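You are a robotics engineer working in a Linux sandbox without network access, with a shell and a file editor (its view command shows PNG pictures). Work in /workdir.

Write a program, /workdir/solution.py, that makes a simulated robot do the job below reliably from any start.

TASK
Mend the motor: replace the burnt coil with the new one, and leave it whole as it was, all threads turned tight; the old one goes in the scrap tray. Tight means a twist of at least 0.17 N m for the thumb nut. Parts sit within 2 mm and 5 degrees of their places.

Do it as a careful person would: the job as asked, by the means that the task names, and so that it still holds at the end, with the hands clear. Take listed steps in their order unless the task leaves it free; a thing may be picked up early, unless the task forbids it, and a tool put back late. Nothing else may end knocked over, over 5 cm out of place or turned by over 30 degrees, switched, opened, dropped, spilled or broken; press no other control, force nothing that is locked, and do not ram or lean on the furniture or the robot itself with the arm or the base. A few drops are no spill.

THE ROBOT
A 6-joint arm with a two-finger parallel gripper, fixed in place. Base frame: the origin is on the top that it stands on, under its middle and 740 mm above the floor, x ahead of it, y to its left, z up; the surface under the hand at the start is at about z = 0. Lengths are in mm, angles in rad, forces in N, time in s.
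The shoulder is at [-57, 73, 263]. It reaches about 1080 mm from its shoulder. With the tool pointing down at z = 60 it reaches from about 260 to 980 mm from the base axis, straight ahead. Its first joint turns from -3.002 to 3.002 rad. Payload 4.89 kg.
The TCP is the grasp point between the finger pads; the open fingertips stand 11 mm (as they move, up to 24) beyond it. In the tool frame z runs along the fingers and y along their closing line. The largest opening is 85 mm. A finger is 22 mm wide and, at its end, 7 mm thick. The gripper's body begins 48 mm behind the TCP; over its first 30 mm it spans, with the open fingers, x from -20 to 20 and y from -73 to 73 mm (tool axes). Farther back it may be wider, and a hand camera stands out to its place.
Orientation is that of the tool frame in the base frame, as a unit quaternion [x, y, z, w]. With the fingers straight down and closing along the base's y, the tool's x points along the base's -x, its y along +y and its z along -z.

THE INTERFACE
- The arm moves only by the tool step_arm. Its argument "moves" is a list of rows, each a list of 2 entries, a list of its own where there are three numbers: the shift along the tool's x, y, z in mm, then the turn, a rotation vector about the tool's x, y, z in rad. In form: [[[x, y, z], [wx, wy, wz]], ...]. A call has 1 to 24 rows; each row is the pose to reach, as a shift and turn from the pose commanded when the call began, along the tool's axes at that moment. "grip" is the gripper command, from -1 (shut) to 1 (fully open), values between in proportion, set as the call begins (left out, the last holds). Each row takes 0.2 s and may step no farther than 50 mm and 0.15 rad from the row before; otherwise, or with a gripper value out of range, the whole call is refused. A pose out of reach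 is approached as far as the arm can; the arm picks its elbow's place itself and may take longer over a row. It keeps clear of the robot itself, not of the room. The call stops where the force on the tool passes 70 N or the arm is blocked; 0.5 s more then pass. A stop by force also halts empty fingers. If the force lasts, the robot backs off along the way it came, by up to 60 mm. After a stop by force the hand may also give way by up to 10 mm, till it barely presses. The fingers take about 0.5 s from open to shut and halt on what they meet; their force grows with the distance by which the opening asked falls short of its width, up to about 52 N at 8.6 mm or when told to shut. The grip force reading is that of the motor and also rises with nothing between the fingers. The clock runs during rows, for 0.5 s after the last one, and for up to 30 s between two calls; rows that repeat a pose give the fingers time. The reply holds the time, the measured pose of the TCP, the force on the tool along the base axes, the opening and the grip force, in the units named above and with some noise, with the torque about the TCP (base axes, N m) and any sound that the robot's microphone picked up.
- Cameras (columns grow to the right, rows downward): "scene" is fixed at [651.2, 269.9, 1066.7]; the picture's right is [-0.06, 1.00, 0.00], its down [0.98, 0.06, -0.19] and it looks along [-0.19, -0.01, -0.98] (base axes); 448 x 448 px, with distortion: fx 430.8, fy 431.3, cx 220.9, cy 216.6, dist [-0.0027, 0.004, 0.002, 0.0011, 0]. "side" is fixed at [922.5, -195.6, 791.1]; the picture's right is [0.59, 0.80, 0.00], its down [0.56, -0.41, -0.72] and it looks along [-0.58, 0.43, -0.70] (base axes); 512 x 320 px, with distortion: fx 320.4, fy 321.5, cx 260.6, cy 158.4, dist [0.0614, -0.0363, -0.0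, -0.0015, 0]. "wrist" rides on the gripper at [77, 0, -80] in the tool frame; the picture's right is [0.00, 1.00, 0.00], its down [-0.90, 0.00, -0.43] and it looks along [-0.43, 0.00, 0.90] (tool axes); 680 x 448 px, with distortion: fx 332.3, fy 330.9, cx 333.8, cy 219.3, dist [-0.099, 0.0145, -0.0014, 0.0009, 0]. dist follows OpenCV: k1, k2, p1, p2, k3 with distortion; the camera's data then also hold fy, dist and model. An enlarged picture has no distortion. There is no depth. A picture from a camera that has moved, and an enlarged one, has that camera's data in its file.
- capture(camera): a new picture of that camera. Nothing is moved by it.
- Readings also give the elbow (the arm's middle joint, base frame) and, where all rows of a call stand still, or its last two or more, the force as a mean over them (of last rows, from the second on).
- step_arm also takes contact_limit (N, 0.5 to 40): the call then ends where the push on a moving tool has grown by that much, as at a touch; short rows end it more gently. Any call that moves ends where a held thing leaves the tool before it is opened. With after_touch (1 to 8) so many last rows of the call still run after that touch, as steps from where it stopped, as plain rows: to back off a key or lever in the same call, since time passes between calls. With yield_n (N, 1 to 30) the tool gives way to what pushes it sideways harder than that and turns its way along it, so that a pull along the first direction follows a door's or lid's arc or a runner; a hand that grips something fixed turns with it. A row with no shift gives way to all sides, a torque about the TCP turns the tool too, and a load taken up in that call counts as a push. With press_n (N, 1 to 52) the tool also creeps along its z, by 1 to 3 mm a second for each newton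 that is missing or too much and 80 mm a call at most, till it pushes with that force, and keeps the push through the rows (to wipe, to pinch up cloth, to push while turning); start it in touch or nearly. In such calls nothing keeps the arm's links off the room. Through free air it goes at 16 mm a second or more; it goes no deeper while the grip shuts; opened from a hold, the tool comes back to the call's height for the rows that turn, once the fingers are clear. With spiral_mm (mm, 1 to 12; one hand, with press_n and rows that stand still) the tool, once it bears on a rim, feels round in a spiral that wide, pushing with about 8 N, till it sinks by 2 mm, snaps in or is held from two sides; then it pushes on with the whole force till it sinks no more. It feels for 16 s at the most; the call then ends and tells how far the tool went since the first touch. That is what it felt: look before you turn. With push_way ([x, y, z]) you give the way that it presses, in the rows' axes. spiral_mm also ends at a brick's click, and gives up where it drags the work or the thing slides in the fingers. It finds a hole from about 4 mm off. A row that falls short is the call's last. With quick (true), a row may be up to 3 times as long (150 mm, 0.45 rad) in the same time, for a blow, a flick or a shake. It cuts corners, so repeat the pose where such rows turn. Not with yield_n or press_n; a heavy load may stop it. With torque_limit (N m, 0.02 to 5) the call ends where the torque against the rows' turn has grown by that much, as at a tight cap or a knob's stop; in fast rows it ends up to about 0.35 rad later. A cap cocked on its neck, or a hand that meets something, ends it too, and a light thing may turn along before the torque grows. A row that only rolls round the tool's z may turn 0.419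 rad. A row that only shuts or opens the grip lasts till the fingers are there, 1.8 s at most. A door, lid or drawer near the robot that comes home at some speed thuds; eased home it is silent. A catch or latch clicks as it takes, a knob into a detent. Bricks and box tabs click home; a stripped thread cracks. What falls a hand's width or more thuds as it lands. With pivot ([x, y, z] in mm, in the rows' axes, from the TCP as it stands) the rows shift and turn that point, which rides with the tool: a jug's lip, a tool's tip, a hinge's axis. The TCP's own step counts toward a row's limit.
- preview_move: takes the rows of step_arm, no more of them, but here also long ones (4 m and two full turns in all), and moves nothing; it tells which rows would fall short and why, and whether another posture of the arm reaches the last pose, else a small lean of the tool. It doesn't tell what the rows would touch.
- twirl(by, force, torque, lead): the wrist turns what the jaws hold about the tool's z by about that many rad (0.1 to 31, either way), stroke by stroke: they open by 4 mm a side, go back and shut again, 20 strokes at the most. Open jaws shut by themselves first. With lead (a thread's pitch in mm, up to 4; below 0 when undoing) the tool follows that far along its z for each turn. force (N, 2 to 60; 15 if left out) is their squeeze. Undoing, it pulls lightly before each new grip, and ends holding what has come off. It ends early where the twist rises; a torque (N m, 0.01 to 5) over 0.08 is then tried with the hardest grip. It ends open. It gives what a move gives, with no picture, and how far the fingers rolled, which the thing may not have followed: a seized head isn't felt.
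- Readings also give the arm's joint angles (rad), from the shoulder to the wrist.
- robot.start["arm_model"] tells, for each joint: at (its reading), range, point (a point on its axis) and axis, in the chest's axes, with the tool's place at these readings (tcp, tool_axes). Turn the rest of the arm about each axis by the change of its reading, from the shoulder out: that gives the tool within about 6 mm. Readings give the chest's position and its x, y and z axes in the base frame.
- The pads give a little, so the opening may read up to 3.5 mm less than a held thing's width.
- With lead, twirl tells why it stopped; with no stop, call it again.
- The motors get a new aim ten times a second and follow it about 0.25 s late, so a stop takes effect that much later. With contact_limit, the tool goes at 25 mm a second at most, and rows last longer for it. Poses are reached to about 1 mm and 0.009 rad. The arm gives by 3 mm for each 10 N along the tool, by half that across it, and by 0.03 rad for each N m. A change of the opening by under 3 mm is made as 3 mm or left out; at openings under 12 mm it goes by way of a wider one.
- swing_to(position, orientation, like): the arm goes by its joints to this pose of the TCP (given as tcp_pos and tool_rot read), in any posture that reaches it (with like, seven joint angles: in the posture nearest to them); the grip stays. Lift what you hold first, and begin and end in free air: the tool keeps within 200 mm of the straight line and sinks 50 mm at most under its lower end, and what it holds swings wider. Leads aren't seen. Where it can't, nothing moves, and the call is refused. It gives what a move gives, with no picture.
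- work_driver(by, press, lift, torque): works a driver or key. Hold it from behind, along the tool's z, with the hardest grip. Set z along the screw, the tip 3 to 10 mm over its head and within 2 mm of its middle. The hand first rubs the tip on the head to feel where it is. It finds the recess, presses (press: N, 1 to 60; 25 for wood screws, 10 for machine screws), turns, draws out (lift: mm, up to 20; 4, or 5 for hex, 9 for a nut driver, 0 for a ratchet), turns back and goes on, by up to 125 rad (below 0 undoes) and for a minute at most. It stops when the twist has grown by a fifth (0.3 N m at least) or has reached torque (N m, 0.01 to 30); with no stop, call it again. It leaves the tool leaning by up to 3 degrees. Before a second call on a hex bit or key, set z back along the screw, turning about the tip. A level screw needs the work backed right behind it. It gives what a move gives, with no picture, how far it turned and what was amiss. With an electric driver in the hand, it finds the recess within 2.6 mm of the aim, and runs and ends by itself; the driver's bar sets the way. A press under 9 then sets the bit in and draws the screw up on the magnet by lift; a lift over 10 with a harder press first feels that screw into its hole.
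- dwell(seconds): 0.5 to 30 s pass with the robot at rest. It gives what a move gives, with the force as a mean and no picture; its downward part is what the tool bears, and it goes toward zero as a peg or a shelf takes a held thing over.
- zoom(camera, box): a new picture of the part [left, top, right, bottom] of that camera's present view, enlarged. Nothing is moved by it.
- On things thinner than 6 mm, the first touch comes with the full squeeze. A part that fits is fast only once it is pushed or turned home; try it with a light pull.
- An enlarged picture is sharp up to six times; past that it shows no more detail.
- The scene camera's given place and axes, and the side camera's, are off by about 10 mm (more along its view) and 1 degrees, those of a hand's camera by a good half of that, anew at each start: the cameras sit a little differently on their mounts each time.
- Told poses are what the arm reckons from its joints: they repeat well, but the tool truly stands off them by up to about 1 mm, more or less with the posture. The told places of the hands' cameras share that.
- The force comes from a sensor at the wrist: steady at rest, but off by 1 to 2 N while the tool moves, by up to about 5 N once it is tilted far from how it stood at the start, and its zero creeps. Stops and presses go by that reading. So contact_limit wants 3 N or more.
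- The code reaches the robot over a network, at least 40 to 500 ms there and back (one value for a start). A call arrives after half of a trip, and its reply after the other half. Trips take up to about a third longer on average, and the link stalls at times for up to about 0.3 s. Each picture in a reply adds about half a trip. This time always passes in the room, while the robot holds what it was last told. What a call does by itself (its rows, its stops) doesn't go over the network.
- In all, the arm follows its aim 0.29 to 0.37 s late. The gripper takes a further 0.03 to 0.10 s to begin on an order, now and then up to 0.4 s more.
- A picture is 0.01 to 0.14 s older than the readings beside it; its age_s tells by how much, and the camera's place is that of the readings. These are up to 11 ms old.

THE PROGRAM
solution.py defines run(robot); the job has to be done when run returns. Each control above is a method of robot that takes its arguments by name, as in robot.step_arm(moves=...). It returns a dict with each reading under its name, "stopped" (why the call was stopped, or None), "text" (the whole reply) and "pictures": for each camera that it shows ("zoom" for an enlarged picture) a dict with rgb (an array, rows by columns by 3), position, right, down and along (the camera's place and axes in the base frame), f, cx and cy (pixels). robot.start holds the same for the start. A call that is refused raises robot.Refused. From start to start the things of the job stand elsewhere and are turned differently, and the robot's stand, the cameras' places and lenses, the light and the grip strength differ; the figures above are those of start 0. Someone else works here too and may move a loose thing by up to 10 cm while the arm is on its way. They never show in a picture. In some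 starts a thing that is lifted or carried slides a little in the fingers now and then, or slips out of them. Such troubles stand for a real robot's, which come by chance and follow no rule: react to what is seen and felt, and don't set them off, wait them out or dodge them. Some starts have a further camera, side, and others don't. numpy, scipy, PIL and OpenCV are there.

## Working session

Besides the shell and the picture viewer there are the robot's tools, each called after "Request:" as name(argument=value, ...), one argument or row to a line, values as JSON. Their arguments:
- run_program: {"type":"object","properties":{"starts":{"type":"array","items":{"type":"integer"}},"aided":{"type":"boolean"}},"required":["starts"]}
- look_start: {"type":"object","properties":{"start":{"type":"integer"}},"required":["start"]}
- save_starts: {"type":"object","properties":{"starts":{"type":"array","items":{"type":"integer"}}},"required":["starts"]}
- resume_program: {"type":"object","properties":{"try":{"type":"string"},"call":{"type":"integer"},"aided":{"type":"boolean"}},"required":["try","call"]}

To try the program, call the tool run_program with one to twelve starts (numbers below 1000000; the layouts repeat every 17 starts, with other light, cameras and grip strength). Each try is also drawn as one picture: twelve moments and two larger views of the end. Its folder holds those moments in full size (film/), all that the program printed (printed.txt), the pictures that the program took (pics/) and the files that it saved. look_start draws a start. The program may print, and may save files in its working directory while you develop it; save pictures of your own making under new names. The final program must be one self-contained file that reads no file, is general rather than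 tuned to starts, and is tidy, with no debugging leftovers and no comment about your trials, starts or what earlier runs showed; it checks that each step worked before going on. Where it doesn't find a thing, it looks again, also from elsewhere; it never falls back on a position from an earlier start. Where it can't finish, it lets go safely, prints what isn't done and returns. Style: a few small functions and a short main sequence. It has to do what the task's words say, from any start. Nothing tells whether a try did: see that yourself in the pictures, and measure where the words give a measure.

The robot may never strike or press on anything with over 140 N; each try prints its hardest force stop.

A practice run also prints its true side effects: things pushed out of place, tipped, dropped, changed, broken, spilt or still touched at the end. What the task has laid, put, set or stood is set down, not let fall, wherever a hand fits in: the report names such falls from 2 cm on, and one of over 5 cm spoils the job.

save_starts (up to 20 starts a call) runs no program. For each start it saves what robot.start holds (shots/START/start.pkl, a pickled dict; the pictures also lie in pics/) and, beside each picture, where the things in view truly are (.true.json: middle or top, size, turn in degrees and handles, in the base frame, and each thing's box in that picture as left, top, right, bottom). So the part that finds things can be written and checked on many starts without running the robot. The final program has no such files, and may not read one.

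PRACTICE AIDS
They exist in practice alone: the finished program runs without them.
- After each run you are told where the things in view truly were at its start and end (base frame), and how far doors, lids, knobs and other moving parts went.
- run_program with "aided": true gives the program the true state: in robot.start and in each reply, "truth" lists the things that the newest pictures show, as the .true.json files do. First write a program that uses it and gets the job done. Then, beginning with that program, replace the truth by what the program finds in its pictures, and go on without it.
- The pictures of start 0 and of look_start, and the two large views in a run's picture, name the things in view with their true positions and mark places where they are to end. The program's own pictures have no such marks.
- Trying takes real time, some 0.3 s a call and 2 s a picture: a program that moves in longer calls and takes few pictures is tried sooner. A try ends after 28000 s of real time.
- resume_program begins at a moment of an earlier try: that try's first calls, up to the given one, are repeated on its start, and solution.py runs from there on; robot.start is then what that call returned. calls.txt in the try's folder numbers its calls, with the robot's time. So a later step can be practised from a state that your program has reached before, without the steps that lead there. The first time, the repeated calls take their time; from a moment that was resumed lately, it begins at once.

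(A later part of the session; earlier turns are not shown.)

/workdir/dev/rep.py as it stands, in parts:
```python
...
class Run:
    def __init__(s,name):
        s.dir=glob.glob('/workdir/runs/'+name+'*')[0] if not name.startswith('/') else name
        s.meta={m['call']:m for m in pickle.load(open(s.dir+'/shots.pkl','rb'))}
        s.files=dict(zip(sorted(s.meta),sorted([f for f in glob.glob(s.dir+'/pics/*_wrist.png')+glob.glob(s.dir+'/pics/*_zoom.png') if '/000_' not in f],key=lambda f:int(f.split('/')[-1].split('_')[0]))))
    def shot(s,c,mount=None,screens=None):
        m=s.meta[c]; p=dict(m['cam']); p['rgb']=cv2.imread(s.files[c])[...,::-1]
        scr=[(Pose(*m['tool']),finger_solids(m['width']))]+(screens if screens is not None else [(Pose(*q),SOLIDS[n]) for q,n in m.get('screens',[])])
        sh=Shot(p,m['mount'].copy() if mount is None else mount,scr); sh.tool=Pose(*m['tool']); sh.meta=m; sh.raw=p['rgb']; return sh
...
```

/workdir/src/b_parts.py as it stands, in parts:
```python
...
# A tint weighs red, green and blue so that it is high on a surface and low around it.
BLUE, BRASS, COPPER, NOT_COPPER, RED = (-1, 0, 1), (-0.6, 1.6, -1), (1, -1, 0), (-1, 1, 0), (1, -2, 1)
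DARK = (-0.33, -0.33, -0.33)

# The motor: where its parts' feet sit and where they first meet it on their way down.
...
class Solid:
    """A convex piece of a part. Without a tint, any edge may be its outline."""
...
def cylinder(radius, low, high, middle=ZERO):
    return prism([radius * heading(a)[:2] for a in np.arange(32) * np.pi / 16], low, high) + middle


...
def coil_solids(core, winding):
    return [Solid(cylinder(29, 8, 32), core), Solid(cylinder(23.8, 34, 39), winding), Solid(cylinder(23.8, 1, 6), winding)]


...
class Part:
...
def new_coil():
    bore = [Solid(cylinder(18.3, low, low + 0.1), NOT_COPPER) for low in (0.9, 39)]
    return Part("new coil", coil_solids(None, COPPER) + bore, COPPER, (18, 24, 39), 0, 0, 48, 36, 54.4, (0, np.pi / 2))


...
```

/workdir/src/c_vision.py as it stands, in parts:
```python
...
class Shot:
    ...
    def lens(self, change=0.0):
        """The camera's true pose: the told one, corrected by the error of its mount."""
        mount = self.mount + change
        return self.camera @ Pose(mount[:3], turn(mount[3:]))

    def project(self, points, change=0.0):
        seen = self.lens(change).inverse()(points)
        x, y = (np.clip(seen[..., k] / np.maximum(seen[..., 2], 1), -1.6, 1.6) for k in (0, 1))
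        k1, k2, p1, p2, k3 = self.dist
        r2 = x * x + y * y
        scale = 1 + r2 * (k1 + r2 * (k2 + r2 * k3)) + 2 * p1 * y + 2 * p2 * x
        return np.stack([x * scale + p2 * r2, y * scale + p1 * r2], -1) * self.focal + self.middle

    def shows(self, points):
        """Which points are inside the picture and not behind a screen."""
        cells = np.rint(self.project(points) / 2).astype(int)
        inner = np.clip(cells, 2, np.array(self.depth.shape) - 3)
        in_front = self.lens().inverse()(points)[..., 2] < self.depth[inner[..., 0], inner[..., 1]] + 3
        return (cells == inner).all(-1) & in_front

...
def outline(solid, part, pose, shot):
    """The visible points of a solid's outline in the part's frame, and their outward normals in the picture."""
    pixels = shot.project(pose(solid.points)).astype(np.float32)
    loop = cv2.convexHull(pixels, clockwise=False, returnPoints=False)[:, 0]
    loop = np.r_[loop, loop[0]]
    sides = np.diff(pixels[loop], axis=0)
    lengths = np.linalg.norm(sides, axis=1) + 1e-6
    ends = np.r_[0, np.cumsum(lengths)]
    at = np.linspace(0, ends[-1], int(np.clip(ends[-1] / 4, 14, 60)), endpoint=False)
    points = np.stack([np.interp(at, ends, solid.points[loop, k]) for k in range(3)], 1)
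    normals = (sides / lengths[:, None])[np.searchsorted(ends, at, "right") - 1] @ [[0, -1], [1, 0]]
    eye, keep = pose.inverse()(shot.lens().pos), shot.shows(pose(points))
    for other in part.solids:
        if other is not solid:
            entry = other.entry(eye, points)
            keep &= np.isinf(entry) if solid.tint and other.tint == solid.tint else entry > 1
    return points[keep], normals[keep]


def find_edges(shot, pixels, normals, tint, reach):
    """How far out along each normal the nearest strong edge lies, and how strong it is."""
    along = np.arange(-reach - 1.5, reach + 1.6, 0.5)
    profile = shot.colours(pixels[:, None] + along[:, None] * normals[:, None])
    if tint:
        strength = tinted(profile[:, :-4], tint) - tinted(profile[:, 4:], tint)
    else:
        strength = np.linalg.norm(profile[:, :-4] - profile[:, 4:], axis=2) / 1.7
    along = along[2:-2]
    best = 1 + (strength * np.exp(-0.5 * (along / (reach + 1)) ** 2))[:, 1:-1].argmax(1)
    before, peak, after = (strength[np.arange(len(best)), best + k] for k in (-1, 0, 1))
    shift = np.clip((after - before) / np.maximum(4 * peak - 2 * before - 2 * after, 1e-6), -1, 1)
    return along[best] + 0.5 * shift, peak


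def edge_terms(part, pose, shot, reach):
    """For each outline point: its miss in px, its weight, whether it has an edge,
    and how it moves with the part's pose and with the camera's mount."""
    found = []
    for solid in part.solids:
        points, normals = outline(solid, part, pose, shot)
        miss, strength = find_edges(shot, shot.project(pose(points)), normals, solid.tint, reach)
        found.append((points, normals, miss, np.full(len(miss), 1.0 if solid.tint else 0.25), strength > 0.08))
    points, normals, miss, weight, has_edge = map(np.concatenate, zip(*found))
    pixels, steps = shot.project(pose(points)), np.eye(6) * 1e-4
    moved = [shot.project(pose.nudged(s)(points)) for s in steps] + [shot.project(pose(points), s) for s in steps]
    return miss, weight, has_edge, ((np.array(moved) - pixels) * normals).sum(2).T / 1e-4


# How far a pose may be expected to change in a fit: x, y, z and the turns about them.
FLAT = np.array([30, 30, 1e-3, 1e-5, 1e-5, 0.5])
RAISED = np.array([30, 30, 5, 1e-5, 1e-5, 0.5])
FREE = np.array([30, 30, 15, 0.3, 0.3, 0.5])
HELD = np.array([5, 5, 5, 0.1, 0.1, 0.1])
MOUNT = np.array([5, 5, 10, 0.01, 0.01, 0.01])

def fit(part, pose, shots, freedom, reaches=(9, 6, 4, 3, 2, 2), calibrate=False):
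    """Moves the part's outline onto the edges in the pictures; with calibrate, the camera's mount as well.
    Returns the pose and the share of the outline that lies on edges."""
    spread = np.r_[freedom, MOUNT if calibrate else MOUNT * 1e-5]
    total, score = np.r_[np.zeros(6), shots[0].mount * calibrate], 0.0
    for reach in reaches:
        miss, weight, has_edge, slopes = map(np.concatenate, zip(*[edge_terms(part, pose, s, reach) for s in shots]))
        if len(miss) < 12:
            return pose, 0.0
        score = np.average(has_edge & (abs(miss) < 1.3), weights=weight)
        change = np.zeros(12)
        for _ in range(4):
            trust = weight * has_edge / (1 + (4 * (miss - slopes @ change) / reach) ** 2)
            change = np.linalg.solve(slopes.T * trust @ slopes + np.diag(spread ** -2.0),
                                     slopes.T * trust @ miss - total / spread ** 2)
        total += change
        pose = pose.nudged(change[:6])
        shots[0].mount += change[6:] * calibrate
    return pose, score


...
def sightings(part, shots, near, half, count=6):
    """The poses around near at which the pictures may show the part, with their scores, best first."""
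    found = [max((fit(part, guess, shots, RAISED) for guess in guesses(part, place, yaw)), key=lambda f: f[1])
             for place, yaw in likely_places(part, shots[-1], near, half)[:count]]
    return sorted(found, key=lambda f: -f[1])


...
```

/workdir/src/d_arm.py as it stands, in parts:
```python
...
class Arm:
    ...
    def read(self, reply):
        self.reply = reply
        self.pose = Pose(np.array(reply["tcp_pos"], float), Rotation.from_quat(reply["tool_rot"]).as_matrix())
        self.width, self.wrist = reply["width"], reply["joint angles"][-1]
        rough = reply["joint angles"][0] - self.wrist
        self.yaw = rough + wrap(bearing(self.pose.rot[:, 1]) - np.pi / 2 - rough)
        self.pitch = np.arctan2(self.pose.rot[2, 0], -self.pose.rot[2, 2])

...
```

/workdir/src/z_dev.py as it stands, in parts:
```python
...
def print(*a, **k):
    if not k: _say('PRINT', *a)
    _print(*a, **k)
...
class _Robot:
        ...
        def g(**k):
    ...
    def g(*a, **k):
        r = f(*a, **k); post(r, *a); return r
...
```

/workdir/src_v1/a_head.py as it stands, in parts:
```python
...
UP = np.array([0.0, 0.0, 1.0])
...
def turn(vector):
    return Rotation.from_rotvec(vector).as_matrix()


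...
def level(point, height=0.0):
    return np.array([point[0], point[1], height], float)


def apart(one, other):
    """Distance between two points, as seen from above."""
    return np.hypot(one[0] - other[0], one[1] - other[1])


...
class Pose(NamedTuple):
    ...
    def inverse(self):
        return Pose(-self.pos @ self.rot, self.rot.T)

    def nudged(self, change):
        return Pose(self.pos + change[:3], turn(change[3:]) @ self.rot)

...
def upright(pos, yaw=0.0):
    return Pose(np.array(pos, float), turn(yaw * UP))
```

View /workdir/v/a.png

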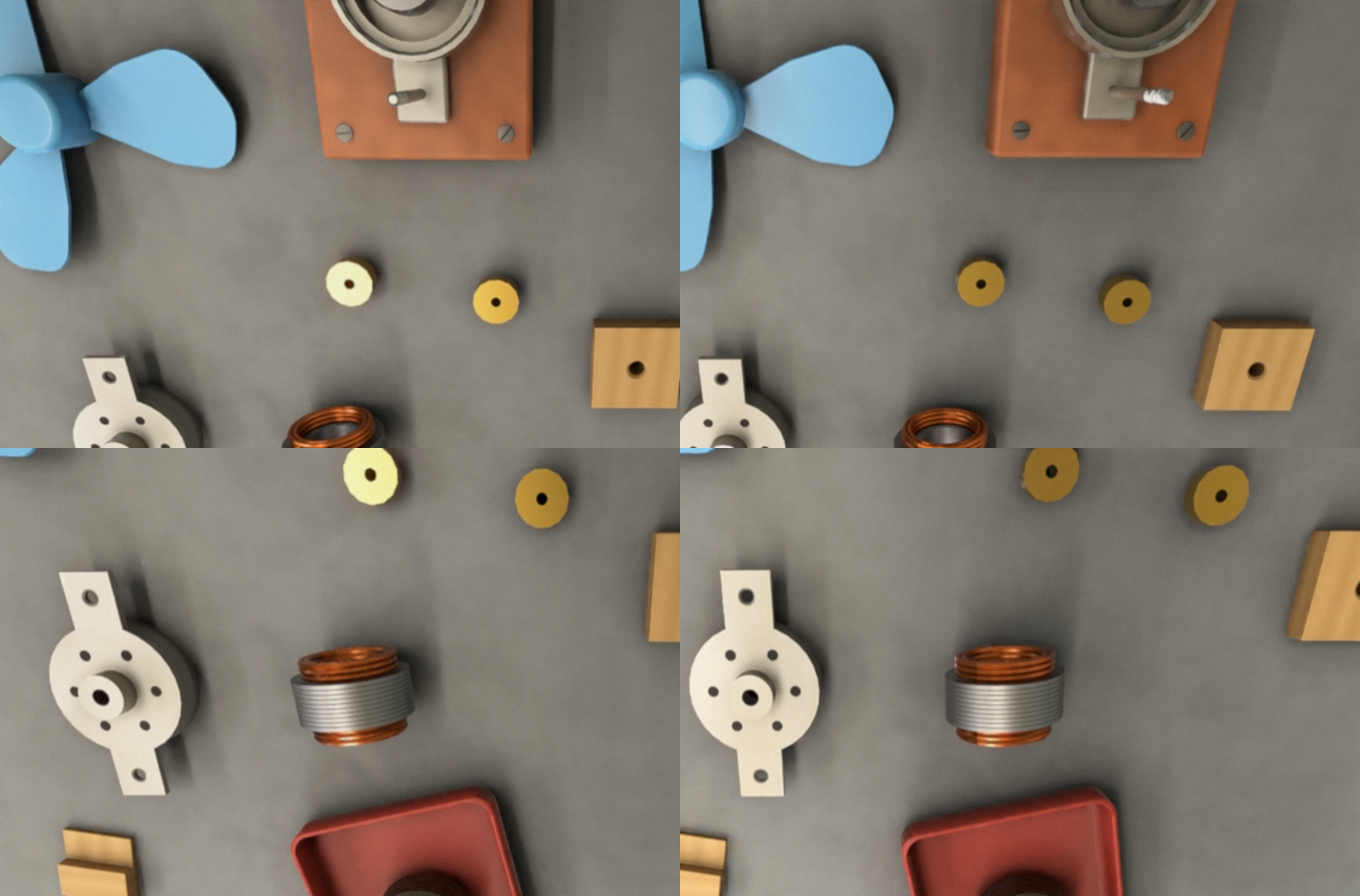

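```bash
cd /workdir && cp -r src src_v2 && python3 - <<'EOF'
import re
p='src/b_parts.py'; s=open(p).read()
s=s.replace('''    return [Solid(cylinder(29, 8, 32), core), Solid(cylinder(23.8, 34, 39), winding), Solid(cylinder(23.8, 1, 6), winding)]
''','''    return [Solid(cylinder(29, 8, 32), core), *(Solid(cylinder(23.8, low, low + 7), winding) for low in (1, 32))]
''')
s=s.replace('''    bore = [Solid(cylinder(18.3, low, low + 0.1), NOT_COPPER) for low in (0.9, 39)]
    return Part("new coil", coil_solids(None, COPPER) + bore, COPPER,''','''    return Part("new coil", coil_solids(None, COPPER), COPPER,''')
s=s.replace('''BLUE, BRASS, COPPER, NOT_COPPER, RED = (-1, 0, 1), (-0.6, 1.6, -1), (1, -1, 0), (-1, 1, 0), (1, -2, 1)
DARK = (-0.33, -0.33, -0.33)
''','''BLUE, BRASS, COPPER, RED, DARK = (-1, 0, 1), (-0.6, 1.6, -1), (1, -1, 0), (1, -2, 1), (-0.33, -0.33, -0.33)
''')
open(p,'w').write(s)
p='src/c_vision.py'; s=open(p).read()
old=s[s.index('    eye, keep = pose.inverse()(shot.lens().pos), shot.shows(pose(points))'):s.index('def find_edges')]
new='''    eye, nearest, keep = pose.inverse()(shot.lens().pos), np.full(len(at), np.inf), np.ones(len(at), bool)
    for other in part.solids:
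        if other is not solid:
            entry = other.entry(eye, points)
            stands_out = (entry > 1) & (solid.tint is None or other.tint != solid.tint)
            keep, nearest = np.where(entry < nearest, stands_out, keep), np.minimum(nearest, entry)
    return points[keep], normals[keep]


'''
s=s.replace(old,new)
s=s.replace('"""The visible points of a solid\'s outline in the part\'s frame, and their outward normals in the picture."""',
 '"""The points of a solid\'s outline that stand out from the rest of the part, in the part\'s frame,\n    and their outward normals in the picture."""')
old=s[s.index('def edge_terms'):s.index('# How far a pose may')]
new='''def edge_terms(part, pose, shot, reach):
    """For each outline point: its miss in px, its weight, whether it is shown, whether it has an edge,
    and how it moves with the part's pose and with the camera's mount."""
    found = []
    for solid in part.solids:
        points, normals = outline(solid, part, pose, shot)
        miss, strength = find_edges(shot, shot.project(pose(points)), normals, solid.tint, reach)
        found.append((points, normals, miss, np.full(len(miss), 1.0 if solid.tint else 0.25), strength > 0.08))
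    points, normals, miss, weight, strong = map(np.concatenate, zip(*found))
    pixels, steps, shown = shot.project(pose(points)), np.eye(6) * 1e-4, shot.shows(pose(points))
    moved = [shot.project(pose.nudged(s)(points)) for s in steps] + [shot.project(pose(points), s) for s in steps]
    return miss, weight, shown, strong & shown, ((np.array(moved) - pixels) * normals).sum(2).T / 1e-4


'''
s=s.replace(old,new)
s=s.replace('''        miss, weight, has_edge, slopes = map(np.concatenate, zip(*[edge_terms(part, pose, s, reach) for s in shots]))
        if len(miss) < 12:
            return pose, 0.0
        score = np.average(has_edge & (abs(miss) < 1.3), weights=weight)
''','''        terms = [edge_terms(part, pose, shot, reach) for shot in shots]
        miss, weight, shown, has_edge, slopes = map(np.concatenate, zip(*terms))
        score = weight[has_edge & (abs(miss) < 1.3)].sum() / max(weight[shown].sum(), 0.7 * weight.sum(), 1)
''')
s=s.replace('HELD = np.array([5, 5, 5, 0.1, 0.1, 0.1])\n','')
open(p,'w').write(s)
EOF
cat >> dev/rep.py <<'EOF'

MAKE={'new coil':new_coil,'burnt coil':burnt_coil,'motor cover':cover,'thumb nut':thumb_nut,'fan propeller':propeller,'scrap tray':scrap_tray}
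def true_pose(t):
    part=MAKE[t['name']](); y=np.radians(t['yaw'])
    if t['tilt']>5: return None
    c=np.array(t['centre'],float)
    if t['name']=='fan propeller':
        return upright(level(c-turn(y*UP)@np.array([-1.0,14,0]),t['foot_top_z'][0]),y-np.radians(30))
    return upright(level(c,t['foot_top_z'][0]),y)
def pairs(R):
    cs=sorted(R.meta); k=0
    while k<len(cs)-1:
        a,b=R.meta[cs[k]],R.meta[cs[k+1]]
        if a['at'] is not None and b['at'] is not None and np.allclose(a['at'],b['at']):
            yield cs[k],cs[k+1]; k+=2
        else: k+=1
EOF
cat > dev/t3.py <<'EOF'
exec(open('/workdir/dev/rep.py').read())
import multiprocessing as mp, os
def job(name):
    R=Run(name); out=[]; seen={}
    for a,b in pairs(R):
        m=R.meta[b]
        for t in m['truth']:
            if t['name'] in sys.argv[1:] and apart(t['centre'],m['at'])<25:
                key=(t['name'],tuple(t['centre'])); seen[key]=seen.get(key,0)+1
                if seen[key]>2: continue
                part=MAKE[t['name']](); shots=[R.shot(a),R.shot(b)]
                f=sightings(part,shots,m['at']-part.height/2*UP,25,count=4)
                tp=true_pose(t); g=fit(part,tp,shots,RAISED) if tp else f[0]
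                per=[fit(part,g[0],[s],FLAT*1e-4,(2,))[1] for s in shots]
                out.append('%s %d %-10s true %s t%d | from truth: d %s sc %.2f %s| search: d %s tilt %.0f sc %.2f next %.2f'%(name,b,t['name'][-10:],t['centre'],t['tilt'],(g[0](part.height/2*UP)-t['centre']).round(1),g[1],np.round(per,2),(f[0][0](part.height/2*UP)-t['centre']).round(1),np.degrees(f[0][0].tilt),f[0][1],f[1][1] if len(f)>1 else 0))
    return out
if __name__=='__main__':
    with mp.Pool(6) as p:
        for o in p.map(job,['025_start%d/'%k for k in (1,2,4,5,10,15)]): print('\n'.join(o))
EOF
sed -i "s#glob.glob('/workdir/runs/'+name+'\*')\[0\]#glob.glob('/workdir/runs/'+name+('' if name.endswith('/') else '*'))[0]#" dev/rep.py; nproc; time OMP_NUM_THREADS=1 python3 dev/t3.py 'new coil' 'burnt coil'
```

```text
2
025_start1/ 166 burnt coil true [783.0, 160.0, 24.0] t0 | from truth: d [-0.3  1.2 -1. ] sc 0.67 [0.65 0.73]| search: d [33.9 45.  -6.9] tilt 90 sc 0.31 next 0.30
025_start1/ 176 burnt coil true [783.0, 160.0, 24.0] t0 | from truth: d [-0.2  1.5 -1.4] sc 0.82 [0.82 0.82]| search: d [-1.7  2.8  4.8] tilt 90 sc 0.33 next 0.00
025_start1/ 265 burnt coil true [780.0, 161.0, 24.0] t0 | from truth: d [-0.1  1.  -2.1] sc 0.88 [0.88 0.87]| search: d [-0.6  3.5  2.3] tilt 90 sc 0.60 next 0.32
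025_start1/ 269 burnt coil true [780.0, 161.0, 24.0] t0 | from truth: d [ 0.4  1.2 -1.8] sc 0.82 [0.85 0.8 ]| search: d [-2.1  4.  -8. ] tilt 0 sc 0.28 next 0.00
025_start1/ 304 new coil   true [619.0, 125.0, 20.0] t0 | from truth: d [-0.5  0.4 -0.7] sc 0.96 [0.98 0.94]| search: d [-0.5  0.4 -0.6] tilt 0 sc 0.96 next 0.00
025_start1/ 329 new coil   true [639.0, 136.0, 29.0] t90 | from truth: d [0.  1.2 0.1] sc 0.81 [0.8  0.83]| search: d [0.  1.2 0.1] tilt 90 sc 0.81 next 0.31
025_start1/ 338 new coil   true [639.0, 136.0, 29.0] t90 | from truth: d [ 0.5  0.5 -0.4] sc 0.77 [0.77 0.77]| search: d [ 0.5  0.5 -0.4] tilt 90 sc 0.77 next 0.30
025_start2/ 213 burnt coil true [695.0, 152.0, 24.0] t0 | from truth: d [ 1.6  0.2 -2.2] sc 0.91 [0.93 0.92]| search: d [0.8 4.  2. ] tilt 90 sc 0.44 next 0.37
025_start2/ 233 burnt coil true [695.0, 152.0, 24.0] t0 | from truth: d [ 1.1  0.5 -1.7] sc 0.94 [0.9 1. ]| search: d [ 5.7  2.9 -4.3] tilt 90 sc 0.34 next 0.30
025_start2/ 267 new coil   true [558.0, 229.0, 20.0] t0 | from truth: d [ 0.8  1.  -0.5] sc 0.95 [0.96 0.95]| search: d [ 0.8  1.  -0.5] tilt 0 sc 0.95 next 0.00
025_start2/ 293 new coil   true [521.0, 188.0, 20.0] t0 | from truth: d [ 2.   0.5 -1.7] sc 0.73 [0.54 0.92]| search: d [ 2.   0.5 -1.6] tilt 0 sc 0.75 next 0.00
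025_start2/ 299 new coil   true [521.0, 188.0, 20.0] t0 | from truth: d [ 0.8  0.5 -0.6] sc 0.94 [0.92 0.97]| search: d [ 0.8  0.5 -0.6] tilt 0 sc 0.95 next 0.11
025_start2/ 321 new coil   true [400.0, 200.0, 58.0] t0 | from truth: d [ 1.2  0.1 -1.4] sc 0.78 [0.59 0.99]| search: d [ 1.2  0.1 -1.4] tilt 0 sc 0.77 next 0.26
025_start2/ 329 new coil   true [400.0, 200.0, 58.0] t0 | from truth: d [ 1.2  0.1 -1.2] sc 0.80 [0.55 0.99]| search: d [ 1.2  0.1 -1.2] tilt 0 sc 0.77 next 0.25
025_start4/ 164 burnt coil true [785.0, 293.0, 24.0] t0 | from truth: d [ 0.2  0.1 -1.6] sc 0.92 [0.88 0.93]| search: d [ 1.3  8.8 -6.2] tilt 90 sc 0.39 next 0.25
025_start4/ 178 burnt coil true [785.0, 293.0, 24.0] t0 | from truth: d [ 0.2  0.  -1.7] sc 0.95 [0.91 1.  ]| search: d [45.8 35.7 -8.3] tilt 90 sc 0.31 next 0.27
025_start4/ 190 new coil   true [616.0, 170.0, 20.0] t0 | from truth: d [-0.1  0.2 -0.7] sc 0.93 [0.91 0.93]| search: d [-0.1  0.2 -0.7] tilt 0 sc 0.90 next 0.00
025_start4/ 214 new coil   true [400.0, 251.0, 58.0] t0 | from truth: d [ 0.3  1.  -1.6] sc 0.76 [0.58 0.98]| search: d [ 0.3  1.  -1.7] tilt 0 sc 0.78 next 0.27
025_start4/ 222 new coil   true [400.0, 251.0, 58.0] t0 | from truth: d [ 0.3  0.9 -1.6] sc 0.76 [0.56 0.96]| search: d [ 0.3  0.9 -1.6] tilt 0 sc 0.77 next 0.22
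025_start4/ 329 new coil   true [399.0, 250.0, 58.0] t0 | from truth: d [ 0.8  1.3 -1. ] sc 0.74 [0.52 0.98]| search: d [ 0.8  1.2 -1. ] tilt 0 sc 0.73 next 0.24
025_start4/ 359 new coil   true [399.0, 250.0, 58.0] t0 | from truth: d [-1.3 -1.6  1.8] sc 0.07 [0.02 0.03]| search: d [31.8 35.3 30.7] tilt 90 sc 0.19 next 0.19
025_start5/ 167 burnt coil true [595.0, 202.0, 24.0] t0 | from truth: d [ 0.5 -0.  -2.2] sc 0.95 [0.91 0.98]| search: d [ 46.3 -28.   -6. ] tilt 90 sc 0.39 next 0.29
025_start5/ 171 burnt coil true [595.0, 202.0, 24.0] t0 | from truth: d [ 0.5  0.2 -1.5] sc 0.88 [0.85 0.9 ]| search: d [ 0.5  0.2 -1.5] tilt 0 sc 0.88 next 0.00
025_start5/ 179 new coil   true [599.0, 79.0, 20.0] t0 | from truth: d [-0.3 -0.6 -1.1] sc 0.97 [0.97 0.98]| search: d [-0.3 -0.6 -1.1] tilt 0 sc 0.98 next 0.00
025_start5/ 217 new coil   true [514.0, 364.0, 20.0] t0 | from truth: d [ 0.9 -0.2 -0.5] sc 0.83 [0.71 0.96]| search: d [ 1.  -0.2 -0.5] tilt 0 sc 0.82 next 0.00
025_start5/ 241 new coil   true [400.0, 250.0, 58.0] t0 | from truth: d [ 0.3  0.2 -0.8] sc 0.88 [0.77 0.98]| search: d [ 0.3  0.2 -0.9] tilt 0 sc 0.83 next 0.20
025_start5/ 271 new coil   true [400.0, 250.0, 58.0] t0 | from truth: d [-1.  -0.6  1.4] sc 0.05 [0.02 0.01]| search: d [ 24.1 -30.8  24.3] tilt 90 sc 0.18 next 0.14
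025_start10/ 185 burnt coil true [884.0, 229.0, 24.0] t0 | from truth: d [-0.6  0.4 -0.5] sc 0.69 [0.66 0.75]| search: d [ 27.7 -45.   -2.3] tilt 90 sc 0.36 next 0.29
025_start10/ 191 burnt coil true [884.0, 229.0, 24.0] t0 | from truth: d [-0.7  0.5 -0.4] sc 0.49 [0.42 0.53]| search: d [-9.8  5.8 -5.4] tilt 90 sc 0.24 next 0.00
025_start10/ 482 burnt coil true [881.0, 229.0, 24.0] t0 | from truth: d [ 0.3  0.1 -1.9] sc 0.90 [0.9 0.9]| search: d [ 34.6 -41.7 -11.7] tilt 0 sc 0.41 next 0.31
025_start10/ 488 burnt coil true [881.0, 229.0, 24.0] t0 | from truth: d [ 0.4  0.  -2.1] sc 0.89 [0.9  0.88]| search: d [ 34.1 -41.2 -11.2] tilt 0 sc 0.40 next 0.39
025_start10/ 543 new coil   true [682.0, 119.0, 20.0] t0 | from truth: d [-0.3  0.1 -1. ] sc 0.94 [0.95 0.96]| search: d [-0.3  0.1 -1. ] tilt 0 sc 0.96 next 0.00
025_start10/ 567 new coil   true [500.0, 150.0, 58.0] t0 | from truth: d [ 0.5  0.9 -1. ] sc 0.82 [0.63 0.99]| search: d [ 0.5  0.8 -0.8] tilt 0 sc 0.81 next 0.20
025_start10/ 597 new coil   true [500.0, 150.0, 58.0] t0 | from truth: d [ 8.1 -0.3 -0.6] sc 0.06 [0.06 0.05]| search: d [26.1 34.2 26.3] tilt 90 sc 0.20 next 0.19
025_start15/ 164 burnt coil true [565.0, 184.0, 24.0] t0 | from truth: d [ 1.  -0.5 -1.2] sc 0.88 [0.92 0.84]| search: d [26.4 -2.7  2.9] tilt 90 sc 0.30 next 0.29
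025_start15/ 168 burnt coil true [565.0, 184.0, 24.0] t0 | from truth: d [ 1.4 -0.5 -1.4] sc 0.77 [0.82 0.75]| search: d [-5.6  1.6 11.2] tilt 90 sc 0.26 next 0.07
025_start15/ 188 new coil   true [327.0, 75.0, 20.0] t0 | from truth: d [ 0.7  0.1 -2.3] sc 0.99 [1.   0.98]| search: d [ 0.8  0.  -2.2] tilt 0 sc 0.99 next 0.00
025_start15/ 212 new coil   true [300.0, 200.0, 58.0] t0 | from truth: d [ 0.6  0.5 -1.5] sc 0.74 [0.5  0.97]| search: d [ 0.6  0.5 -1.5] tilt 0 sc 0.75 next 0.19
025_start15/ 220 new coil   true [300.0, 200.0, 58.0] t0 | from truth: d [ 0.4  0.4 -1.6] sc 0.77 [0.55 0.97]| search: d [ 0.5  0.4 -1.7] tilt 0 sc 0.77 next 0.19
025_start15/ 351 new coil   true [373.0, 83.0, 20.0] t0 | from truth: d [ 1.3 -0.1 -1.3] sc 0.73 [0.55 0.96]| search: d [ 1.2 -0.2 -1.2] tilt 0 sc 0.74 next 0.00
025_start15/ 357 new coil   true [373.0, 83.0, 20.0] t0 | from truth: d [ 1.3  0.  -1.5] sc 0.73 [0.5  0.96]| search: d [ 1.4  0.  -1.5] tilt 0 sc 0.73 next 0.00
025_start15/ 389 new coil   true [299.0, 200.0, 58.0] t0 | from truth: d [ 0.9  0.1 -1.4] sc 0.77 [0.57 0.97]| search: d [ 0.9  0.1 -1.4] tilt 0 sc 0.77 next 0.19
025_start15/ 397 new coil   true [299.0, 200.0, 58.0] t0 | from truth: d [ 1.2  0.2 -1. ] sc 0.77 [0.54 0.96]| search: d [ 1.2  0.3 -1. ] tilt 0 sc 0.76 next 0.23
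025_start15/ 434 new coil   true [376.0, 87.0, 20.0] t0 | from truth: d [ 1.1 -0.4 -1.5] sc 0.76 [0.55 0.97]| search: d [ 1.1 -0.4 -1.5] tilt 0 sc 0.75 next 0.00
025_start15/ 440 new coil   true [376.0, 87.0, 20.0] t0 | from truth: d [ 1.1 -0.2 -1.6] sc 0.74 [0.51 0.98]| search: d [ 1.2 -0.2 -1.6] tilt 0 sc 0.74 next 0.00
real	0m19.907s
user	0m36.353s
sys	0m0.475s
```

```bash
cd /workdir && grep -n -B4 -A2 -E 'force on|passed 70|70 N' runs/025_start15/log.txt | cut -c1-250 | head -50; grep -E '   step' runs/025_start15/log.txt | awk '{print}' | grep -oE ' w [0-9.]+ .*' | cut -d' ' -f4- | sed 's/[0-9.]\+/N/g' | sort | uniq -c
```

```text
16-  25.2 #14    step 6 {} [300.7, 199.7, 185.4] j6 0.251 F [-0.1, 0.8, -0.5] Tz -0.01 w 33.6  ['heard: pop']
17-  27.2 #16    step 6 {} [409.6, 55.9, 185.9] j6 -0.229 F [0.2, 0.3, -0.3] Tz 0.01 w 33.6  
18-  28.9 #17    step 5 {} [466.6, -19.7, 93.0] j6 -0.38 F [-0.1, 0.1, -0.4] Tz 0.0 w 33.6  
19-  31.6 #18    step 10 {'contact_limit': 6} [466.8, -19.4, 53.9] j6 -0.379 F [-0.8, 0.0, -0.5] Tz 0.02 w 33.6  
20:  34.1 #19    step 16 {'contact_limit': 4} [466.9, -19.3, 42.8] j6 -0.379 F [0.1, -0.3, 0.6] Tz 0.01 w 33.6 stopped in row 10: the force on the tool changed by as much as was ask 
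21-  35.2 #20    step 1 {'grip': 0.22} [466.9, -19.2, 42.7] j6 -0.379 F [-0.1, -0.3, 0.4] Tz 0.01 w 52.1  
22-  36.9 #21    step 5 {} [466.8, -19.1, 88.2] j6 -0.387 F [-0.3, 0.0, -0.5] Tz -0.01 w 52.1  
--
71- 139.0 #72    step 13 {} [324.9, 167.6, 173.2] j6 -1.295 F [-0.5, 0.0, -1.1] Tz 0.0 w 23.2  
72- 142.1 #73    step 12 {} [384.7, 139.7, 174.0] j6 0.016 F [-0.3, -0.1, -0.1] Tz -0.01 w 23.2  
73- 143.6 #74    step 4 {} [425.8, 120.3, 80.9] j6 -0.04 F [0.3, 0.8, 0.2] Tz 0.01 w 23.2  
74- 146.3 #75    step 10 {'contact_limit': 6} [426.1, 120.2, 40.5] j6 -0.04 F [-0.3, 0.3, 0.4] Tz 0.01 w 23.2  
75: 148.9 #76    step 16 {'contact_limit': 4} [426.2, 120.2, 30.4] j6 -0.04 F [-0.5, 0.4, 1.1] Tz 0.02 w 23.2 stopped in row 10: the force on the tool changed by as much as was ask 
76- 150.0 #77    step 1 {'grip': -0.01} [426.2, 120.2, 30.3] j6 -0.04 F [-0.4, 0.4, 0.6] Tz 0.02 w 42.0  
77- 151.8 #78    step 5 {} [425.7, 120.1, 75.2] j6 -0.04 F [-0.6, 0.3, 0.0] Tz -0.03 w 42.0  
--
116- 232.0 #118    step 2 {} [346.1, 200.3, 173.2] j6 -2.794 F [-0.6, 1.3, 0.0] Tz 0.01 w 23.2  
117- 236.5 #119    step 19 {} [405.3, 193.8, 173.6] j6 -0.635 F [-0.4, 0.9, -0.4] Tz -0.01 w 23.2  
118- 238.1 #120    step 4 {} [435.1, 189.9, 80.4] j6 -0.658 F [-0.2, 1.1, 0.1] Tz 0.0 w 23.2  
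119- 240.8 #121    step 10 {'contact_limit': 6} [435.6, 190.2, 40.3] j6 -0.658 F [-0.7, 0.8, 0.4] Tz 0.02 w 23.2  
120: 243.2 #122    step 16 {'contact_limit': 4} [435.5, 190.1, 30.1] j6 -0.658 F [-0.4, 1.0, 1.6] Tz 0.0 w 23.2 stopped in row 10: the force on the tool changed by as much as was ask 
121- 244.3 #123    step 1 {'grip': -0.01} [435.5, 190.1, 30.1] j6 -0.658 F [-0.2, 0.6, 1.1] Tz 0.0 w 42.0  
122- 245.8 #124    step 4 {} [435.4, 190.2, 74.9] j6 -0.658 F [-0.6, 0.9, 0.0] Tz -0.01 w 42.0  
--
131- 262.0 #133    step 15 {} [300.2, 200.7, 191.2] j6 0.257 F [0.0, 0.4, -0.9] Tz 0.0 w 22.1  
132- 263.8 #135    step 5 {} [448.3, 145.1, 190.9] j6 0.026 F [-0.4, 0.8, -0.3] Tz 0.0 w 22.1  
133- 266.1 #136    step 8 {} [690.4, 54.3, 97.9] j6 -0.129 F [-0.7, 0.3, -0.4] Tz 0.04 w 22.1  
134- 268.6 #137    step 9 {'contact_limit': 6} [690.7, 54.2, 58.5] j6 -0.129 F [0.0, 0.6, -0.2] Tz 0.01 w 22.1  
135: 271.1 #138    step 16 {'contact_limit': 4} [690.7, 54.6, 48.4] j6 -0.127 F [0.0, 0.3, 1.1] Tz 0.01 w 22.1 stopped in row 10: the force on the tool changed by as much as was ask 
136- 272.2 #139    step 1 {'grip': -0.06} [690.7, 54.6, 48.4] j6 -0.127 F [-0.2, 0.2, 0.4] Tz 0.01 w 40.0  
137- 273.9 #140    step 5 {} [690.4, 54.7, 93.5] j6 -0.126 F [-0.2, 0.9, 0.2] Tz -0.01 w 40.0  
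--
151- 297.5 #153    step 19 {} [300.5, 200.1, 197.4] j6 0.257 F [-0.7, 0.7, -3.3] Tz -0.03 w 47.9  
152- 299.0 #154    step 4 {} [419.5, 192.5, 197.1] j6 0.157 F [-0.5, 0.9, -3.1] Tz 0.0 w 47.9  
153- 300.9 #155    step 6 {} [566.3, 183.5, 104.4] j6 0.096 F [-0.7, 1.6, -2.7] Tz -0.01 w 47.9  
154- 303.5 #156    step 9 {'contact_limit': 6} [566.3, 183.7, 67.8] j6 0.096 F [-0.2, 0.7, -2.6] Tz -0.01 w 47.9  
155: 306.0 #157    step 16 {'contact_limit': 4} [566.2, 183.8, 58.3] j6 0.098 F [-0.3, 0.7, -2.2] Tz 0.05 w 47.9 stopped in row 10: the force on the tool changed by as much as was ask 
156- 307.1 #158    step 1 {'grip': 0.55} [566.2, 183.8, 58.3] j6 0.098 F [-0.5, 0.9, 0.5] Tz 0.04 w 66.9  
157- 308.9 #159    step 5 {} [566.4, 183.7, 103.2] j6 0.099 F [0.0, 0.7, 0.3] Tz -0.02 w 66.9  
--
201- 364.2 #200  hold new coil seen (array([ 0.83, -0.7 , 53.01]), array([4.51, 4.44, 1.01])) sc 0.46 model [-0.12 -0.14 54.  ] world [300.51 200.36 142.9 ] tilt 0.2 yaw -3.1 TRUE [300.0, 200.0, 163.0] tilt 0 yaw 75.0 z [143.0, 183.0]
202- 364.2 #200 PRINT The new coil has slid in the fingers.
203- 365.5 #201    step 2 {} [295.9, 204.1, 195.6] j6 0.276 F [0.0, 1.0, -3.4] Tz -0.01 w 46.5  
204- 368.6 #202    step 12 {'contact_limit': 8} [296.1, 203.9, 147.9] j6 0.274 F [-0.3, 1.1, -2.4] Tz 0.02 w 46.5  
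205: 370.9 #203    step 12 {'contact_limit': 8} [296.2, 203.8, 122.1] j6 0.274 F [-0.2, 1.5, -1.3] Tz 0.0 w 46.5 stopped in row 9: the force on the tool changed by as much as was aske 
206: 372.2 #204    step 22 {'contact_limit': 6} [296.2, 203.5, 121.8] j6 0.279 F [-0.3, 1.5, -1.9] Tz 0.02 w 46.5 stopped in row 4: the force on the tool changed by as much as was aske 
207- 382.0 #205    step 3 {'press_n': 6, 'spiral_mm': 3} [299.2, 201.9, 93.0] j6 0.295 F [1.3, 0.5, -2.9] Tz 0.02 w 46.5 stopped in row 3: it sank and bears again, or is held from two sides;  ['stopped in row 3: it sank and bears again, or is held fr
208- 383.4 #206    step 3 {'contact_limit': 6} [298.7, 200.4, 92.7] j6 0.271 F [1.1, 1.6, -0.8] Tz 0.01 w 46.5  
--
230- 407.3 #226  examine new coil [300.25 200.51  32.68] tilt 0.0 yaw -1.4 TRUE [300.0, 200.0, 58.0] tilt 0 yaw 75.0 z [38.0, 78.0]
    320  
      1  ['heard: pop']
      5 stopped in row N: it sank and bears again, or is held from two sides;  ['stopped in row N: it sank and bears again, or is held from two sides; the commanded pose is now the measured one']
      8 stopped in row N: the force on the tool changed by as much as was ask 
     11 stopped in row N: the force on the tool changed by as much as was aske 
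      2 stopped in row N: the force on the tool passed its limit at N N (the 
      1 stopped in row N: the force on the tool passed its limit at N N (the  
```

```bash
cd /workdir && grep -B6 -A3 -E 'passed its limit' runs/025_start15/log.txt | cut -c1-200 | head -24; grep -h 'heard' runs/025_start*/log.txt | grep -oE "heard: [a-z ,]+" | sort | uniq -c; grep -h -B3 -A2 'slipped' runs/025_start*/log.txt runs/024_start*/log.txt| cut -c1-200
```

```text
 407.3 #225    step 5 {'grip': 1.0} [348.8, 151.9, 304.3] j6 0.065 F [0.2, 1.2, 0.4] Tz 0.01 w 85.1  
 407.3 #226   sight new coil [224, 226] [300.25 200.51  32.68] tilt 0.0 yaw -1.4 0.61; [321.3  189.59  62.4 ] tilt 90.0 yaw 94.5 0.15
 407.3 #226  examine new coil [300.25 200.51  32.68] tilt 0.0 yaw -1.4 TRUE [300.0, 200.0, 58.0] tilt 0 yaw 75.0 z [38.0, 78.0]
 409.9 #227    step 5 {'grip': 0.51} [300.2, 200.0, 185.3] j6 0.255 F [0.3, 1.2, 0.1] Tz 0.01 w 64.4  
 411.2 #228    step 3 {'grip': 0.51} [300.6, 199.5, 117.1] j6 0.253 F [-0.1, 1.4, 0.5] Tz 0.02 w 64.4  
 414.4 #229    step 12 {'contact_limit': 6} [300.8, 200.2, 87.2] j6 0.255 F [0.3, 1.1, 0.7] Tz 0.02 w 64.4  
 415.4 #230    step 1 {'grip': -1.0} [301.0, 200.0, 91.2] j6 0.25 F [1.2, -0.1, -1.8] Tz -0.01 w 46.5 stopped in row 1: the force on the tool passed its limit at 121 N (the 
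 415.4 #231  hold new coil seen (array([ 0.61,  1.51, 50.16]), array([-1.03, -1.86,  3.3 ])) sc 0.52 model [ 0.64 -0.   58.52] world [300.25 200.    32.68] tilt 0.0 yaw -1.4 TRUE [300.0, 200.0, 58.0] 
 420.8 #232    step 20 {} [300.7, 200.4, 201.4] j6 0.251 F [0.5, 1.2, -3.8] Tz -0.02 w 46.5  
 421.9 #233    step 2 {} [300.8, 200.4, 201.4] j6 0.251 F [0.5, 1.2, -3.5] Tz -0.01 w 46.5  
--
 460.5 #259    step 5 {'grip': 1.0} [349.2, 151.2, 304.5] j6 0.058 F [0.2, 1.2, 0.2] Tz 0.02 w 85.1  
 460.5 #260   sight new coil [258, 260] [300.46 200.49  32.77] tilt 0.0 yaw 2.6 0.60; [341.51 188.82  29.68] tilt 0.0 yaw 36.5 0.15
 460.5 #260  examine new coil [300.46 200.49  32.77] tilt 0.0 yaw 2.6 TRUE [300.0, 200.0, 58.0] tilt 0 yaw 76.0 z [38.0, 78.0]
 463.1 #261    step 5 {'grip': 0.51} [300.0, 200.0, 185.1] j6 0.251 F [0.7, 0.8, 1.1] Tz 0.0 w 64.4  
 464.4 #262    step 3 {'grip': 0.51} [300.7, 200.8, 117.4] j6 0.255 F [0.2, 1.3, 0.9] Tz 0.03 w 64.4  
 467.6 #263    step 12 {'contact_limit': 6} [301.1, 200.1, 87.4] j6 0.251 F [0.2, 1.8, 0.7] Tz 0.03 w 64.4  
 468.5 #264    step 1 {'grip': -1.0} [301.0, 199.8, 91.4] j6 0.257 F [2.3, 0.4, -1.8] Tz -0.02 w 46.5 stopped in row 1: the force on the tool passed its limit at 107 N (the 
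 468.5 #265  hold new coil seen (array([ 0.86,  2.41, 50.77]), array([-1.9 , -1.51,  1.1 ])) sc 0.54 model [ 0.3   0.   58.63] world [300.46 199.8   32.77] tilt 0.0 yaw 2.6 TRUE [300.0, 200.0, 58.0] t
 473.4 #266    step 20 {} [300.7, 200.5, 200.9] j6 0.258 F [0.6, 0.9, -3.4] Tz -0.01 w 46.5  
 474.5 #267    step 2 {} [300.7, 200.5, 200.9] j6 0.258 F [0.7, 1.0, -3.4] Tz -0.02 w 46.5  
--
 514.1 #287    step 5 {'grip': 1.0} [350.2, 148.6, 302.3] j6 0.049 F [0.2, 1.1, 0.8] Tz 0.01 w 85.1  
 514.1 #288   sight new coil [286, 288] [300.9  200.31  32.6 ] tilt 0.0 yaw -4.2 0.61; [358.06 181.71  53.74] tilt 90.0 yaw -123.6 0.16
      6 heard: pop
      4 heard: snap
      1 heard: thud
 597.2 #312    step 4 {} [618.6, 125.2, 66.3] j6 -0.016 F [0.6, 0.4, -3.3] Tz -0.01 w 47.1  
 598.6 #313    step 2 {} [618.2, 125.4, 104.4] j6 -0.016 F [0.8, 0.3, -3.6] Tz -0.01 w 47.1  
 600.1 #314    step 4 {} [516.1, 160.4, 104.6] j6 0.054 F [1.3, 0.0, -0.3] Tz 0.0 w 0.0 stopped in row 4: the held thing left the tool; the commanded pose is  
 600.1 #314 PRINT Trouble: the new coil slipped out of the fingers.
 601.7 #315    step 1 {'grip': -0.2} [516.1, 160.3, 104.5] j6 0.054 F [1.3, -0.3, -0.2] Tz 0.0 w 34.0  
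 603.8 #316    step 6 {} [516.0, 160.1, 144.8] j6 0.054 F [0.4, 0.2, 0.0] Tz -0.02 w 34.0  
--
  26.4 #14    step 6 {} [499.9, 150.0, 185.9] j6 0.035 F [0.0, 0.1, -1.1] Tz -0.02 w 33.6  ['heard: pop']
  28.7 #16    step 7 {} [590.4, -30.9, 186.1] j6 -0.316 F [0.2, -0.3, -1.0] Tz 0.0 w 33.6  
  30.5 #17    step 4 {} [590.4, -30.1, 97.7] j6 -0.314 F [-0.1, 0.0, 0.5] Tz 0.0 w 4.1 stopped in row 4: the held thing left the tool; the commanded pose is  
  30.5 #17 PRINT Trouble: the propeller slipped out of the fingers.
  31.8 #18    step 1 {'grip': -0.2} [590.4, -30.1, 97.6] j6 -0.314 F [0.0, -0.1, 0.4] Tz -0.01 w 34.1  
  33.8 #19    step 6 {} [590.3, -30.2, 137.9] j6 -0.314 F [-0.3, -0.3, -0.3] Tz -0.04 w 34.1  
--
 490.6 #276    step 2 {} [558.6, 229.4, 104.7] j6 0.183 F [-0.1, -0.8, -3.1] Tz -0.01 w 46.5  
 491.7 #277    step 2 {} [521.0, 221.8, 104.4] j6 0.19 F [0.6, -0.3, -2.6] Tz 0.01 w 46.5  
 493.2 #278    step 4 {} [520.9, 221.9, 197.7] j6 0.188 F [-0.6, -0.5, 0.3] Tz 0.0 w 5.3 stopped in row 4: the held thing left the tool; the commanded pose is  ['heard: thud']
 493.2 #278 PRINT Trouble: the new coil slipped out of the fingers.
 494.3 #279    step 1 {'grip': -0.2} [521.0, 221.9, 197.6] j6 0.188 F [-0.3, -0.6, 0.2] Tz -0.01 w 34.1  
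 496.0 #280    step 5 {} [521.0, 222.1, 237.5] j6 0.188 F [-0.1, -0.6, 0.5] Tz -0.01 w 34.1  
```

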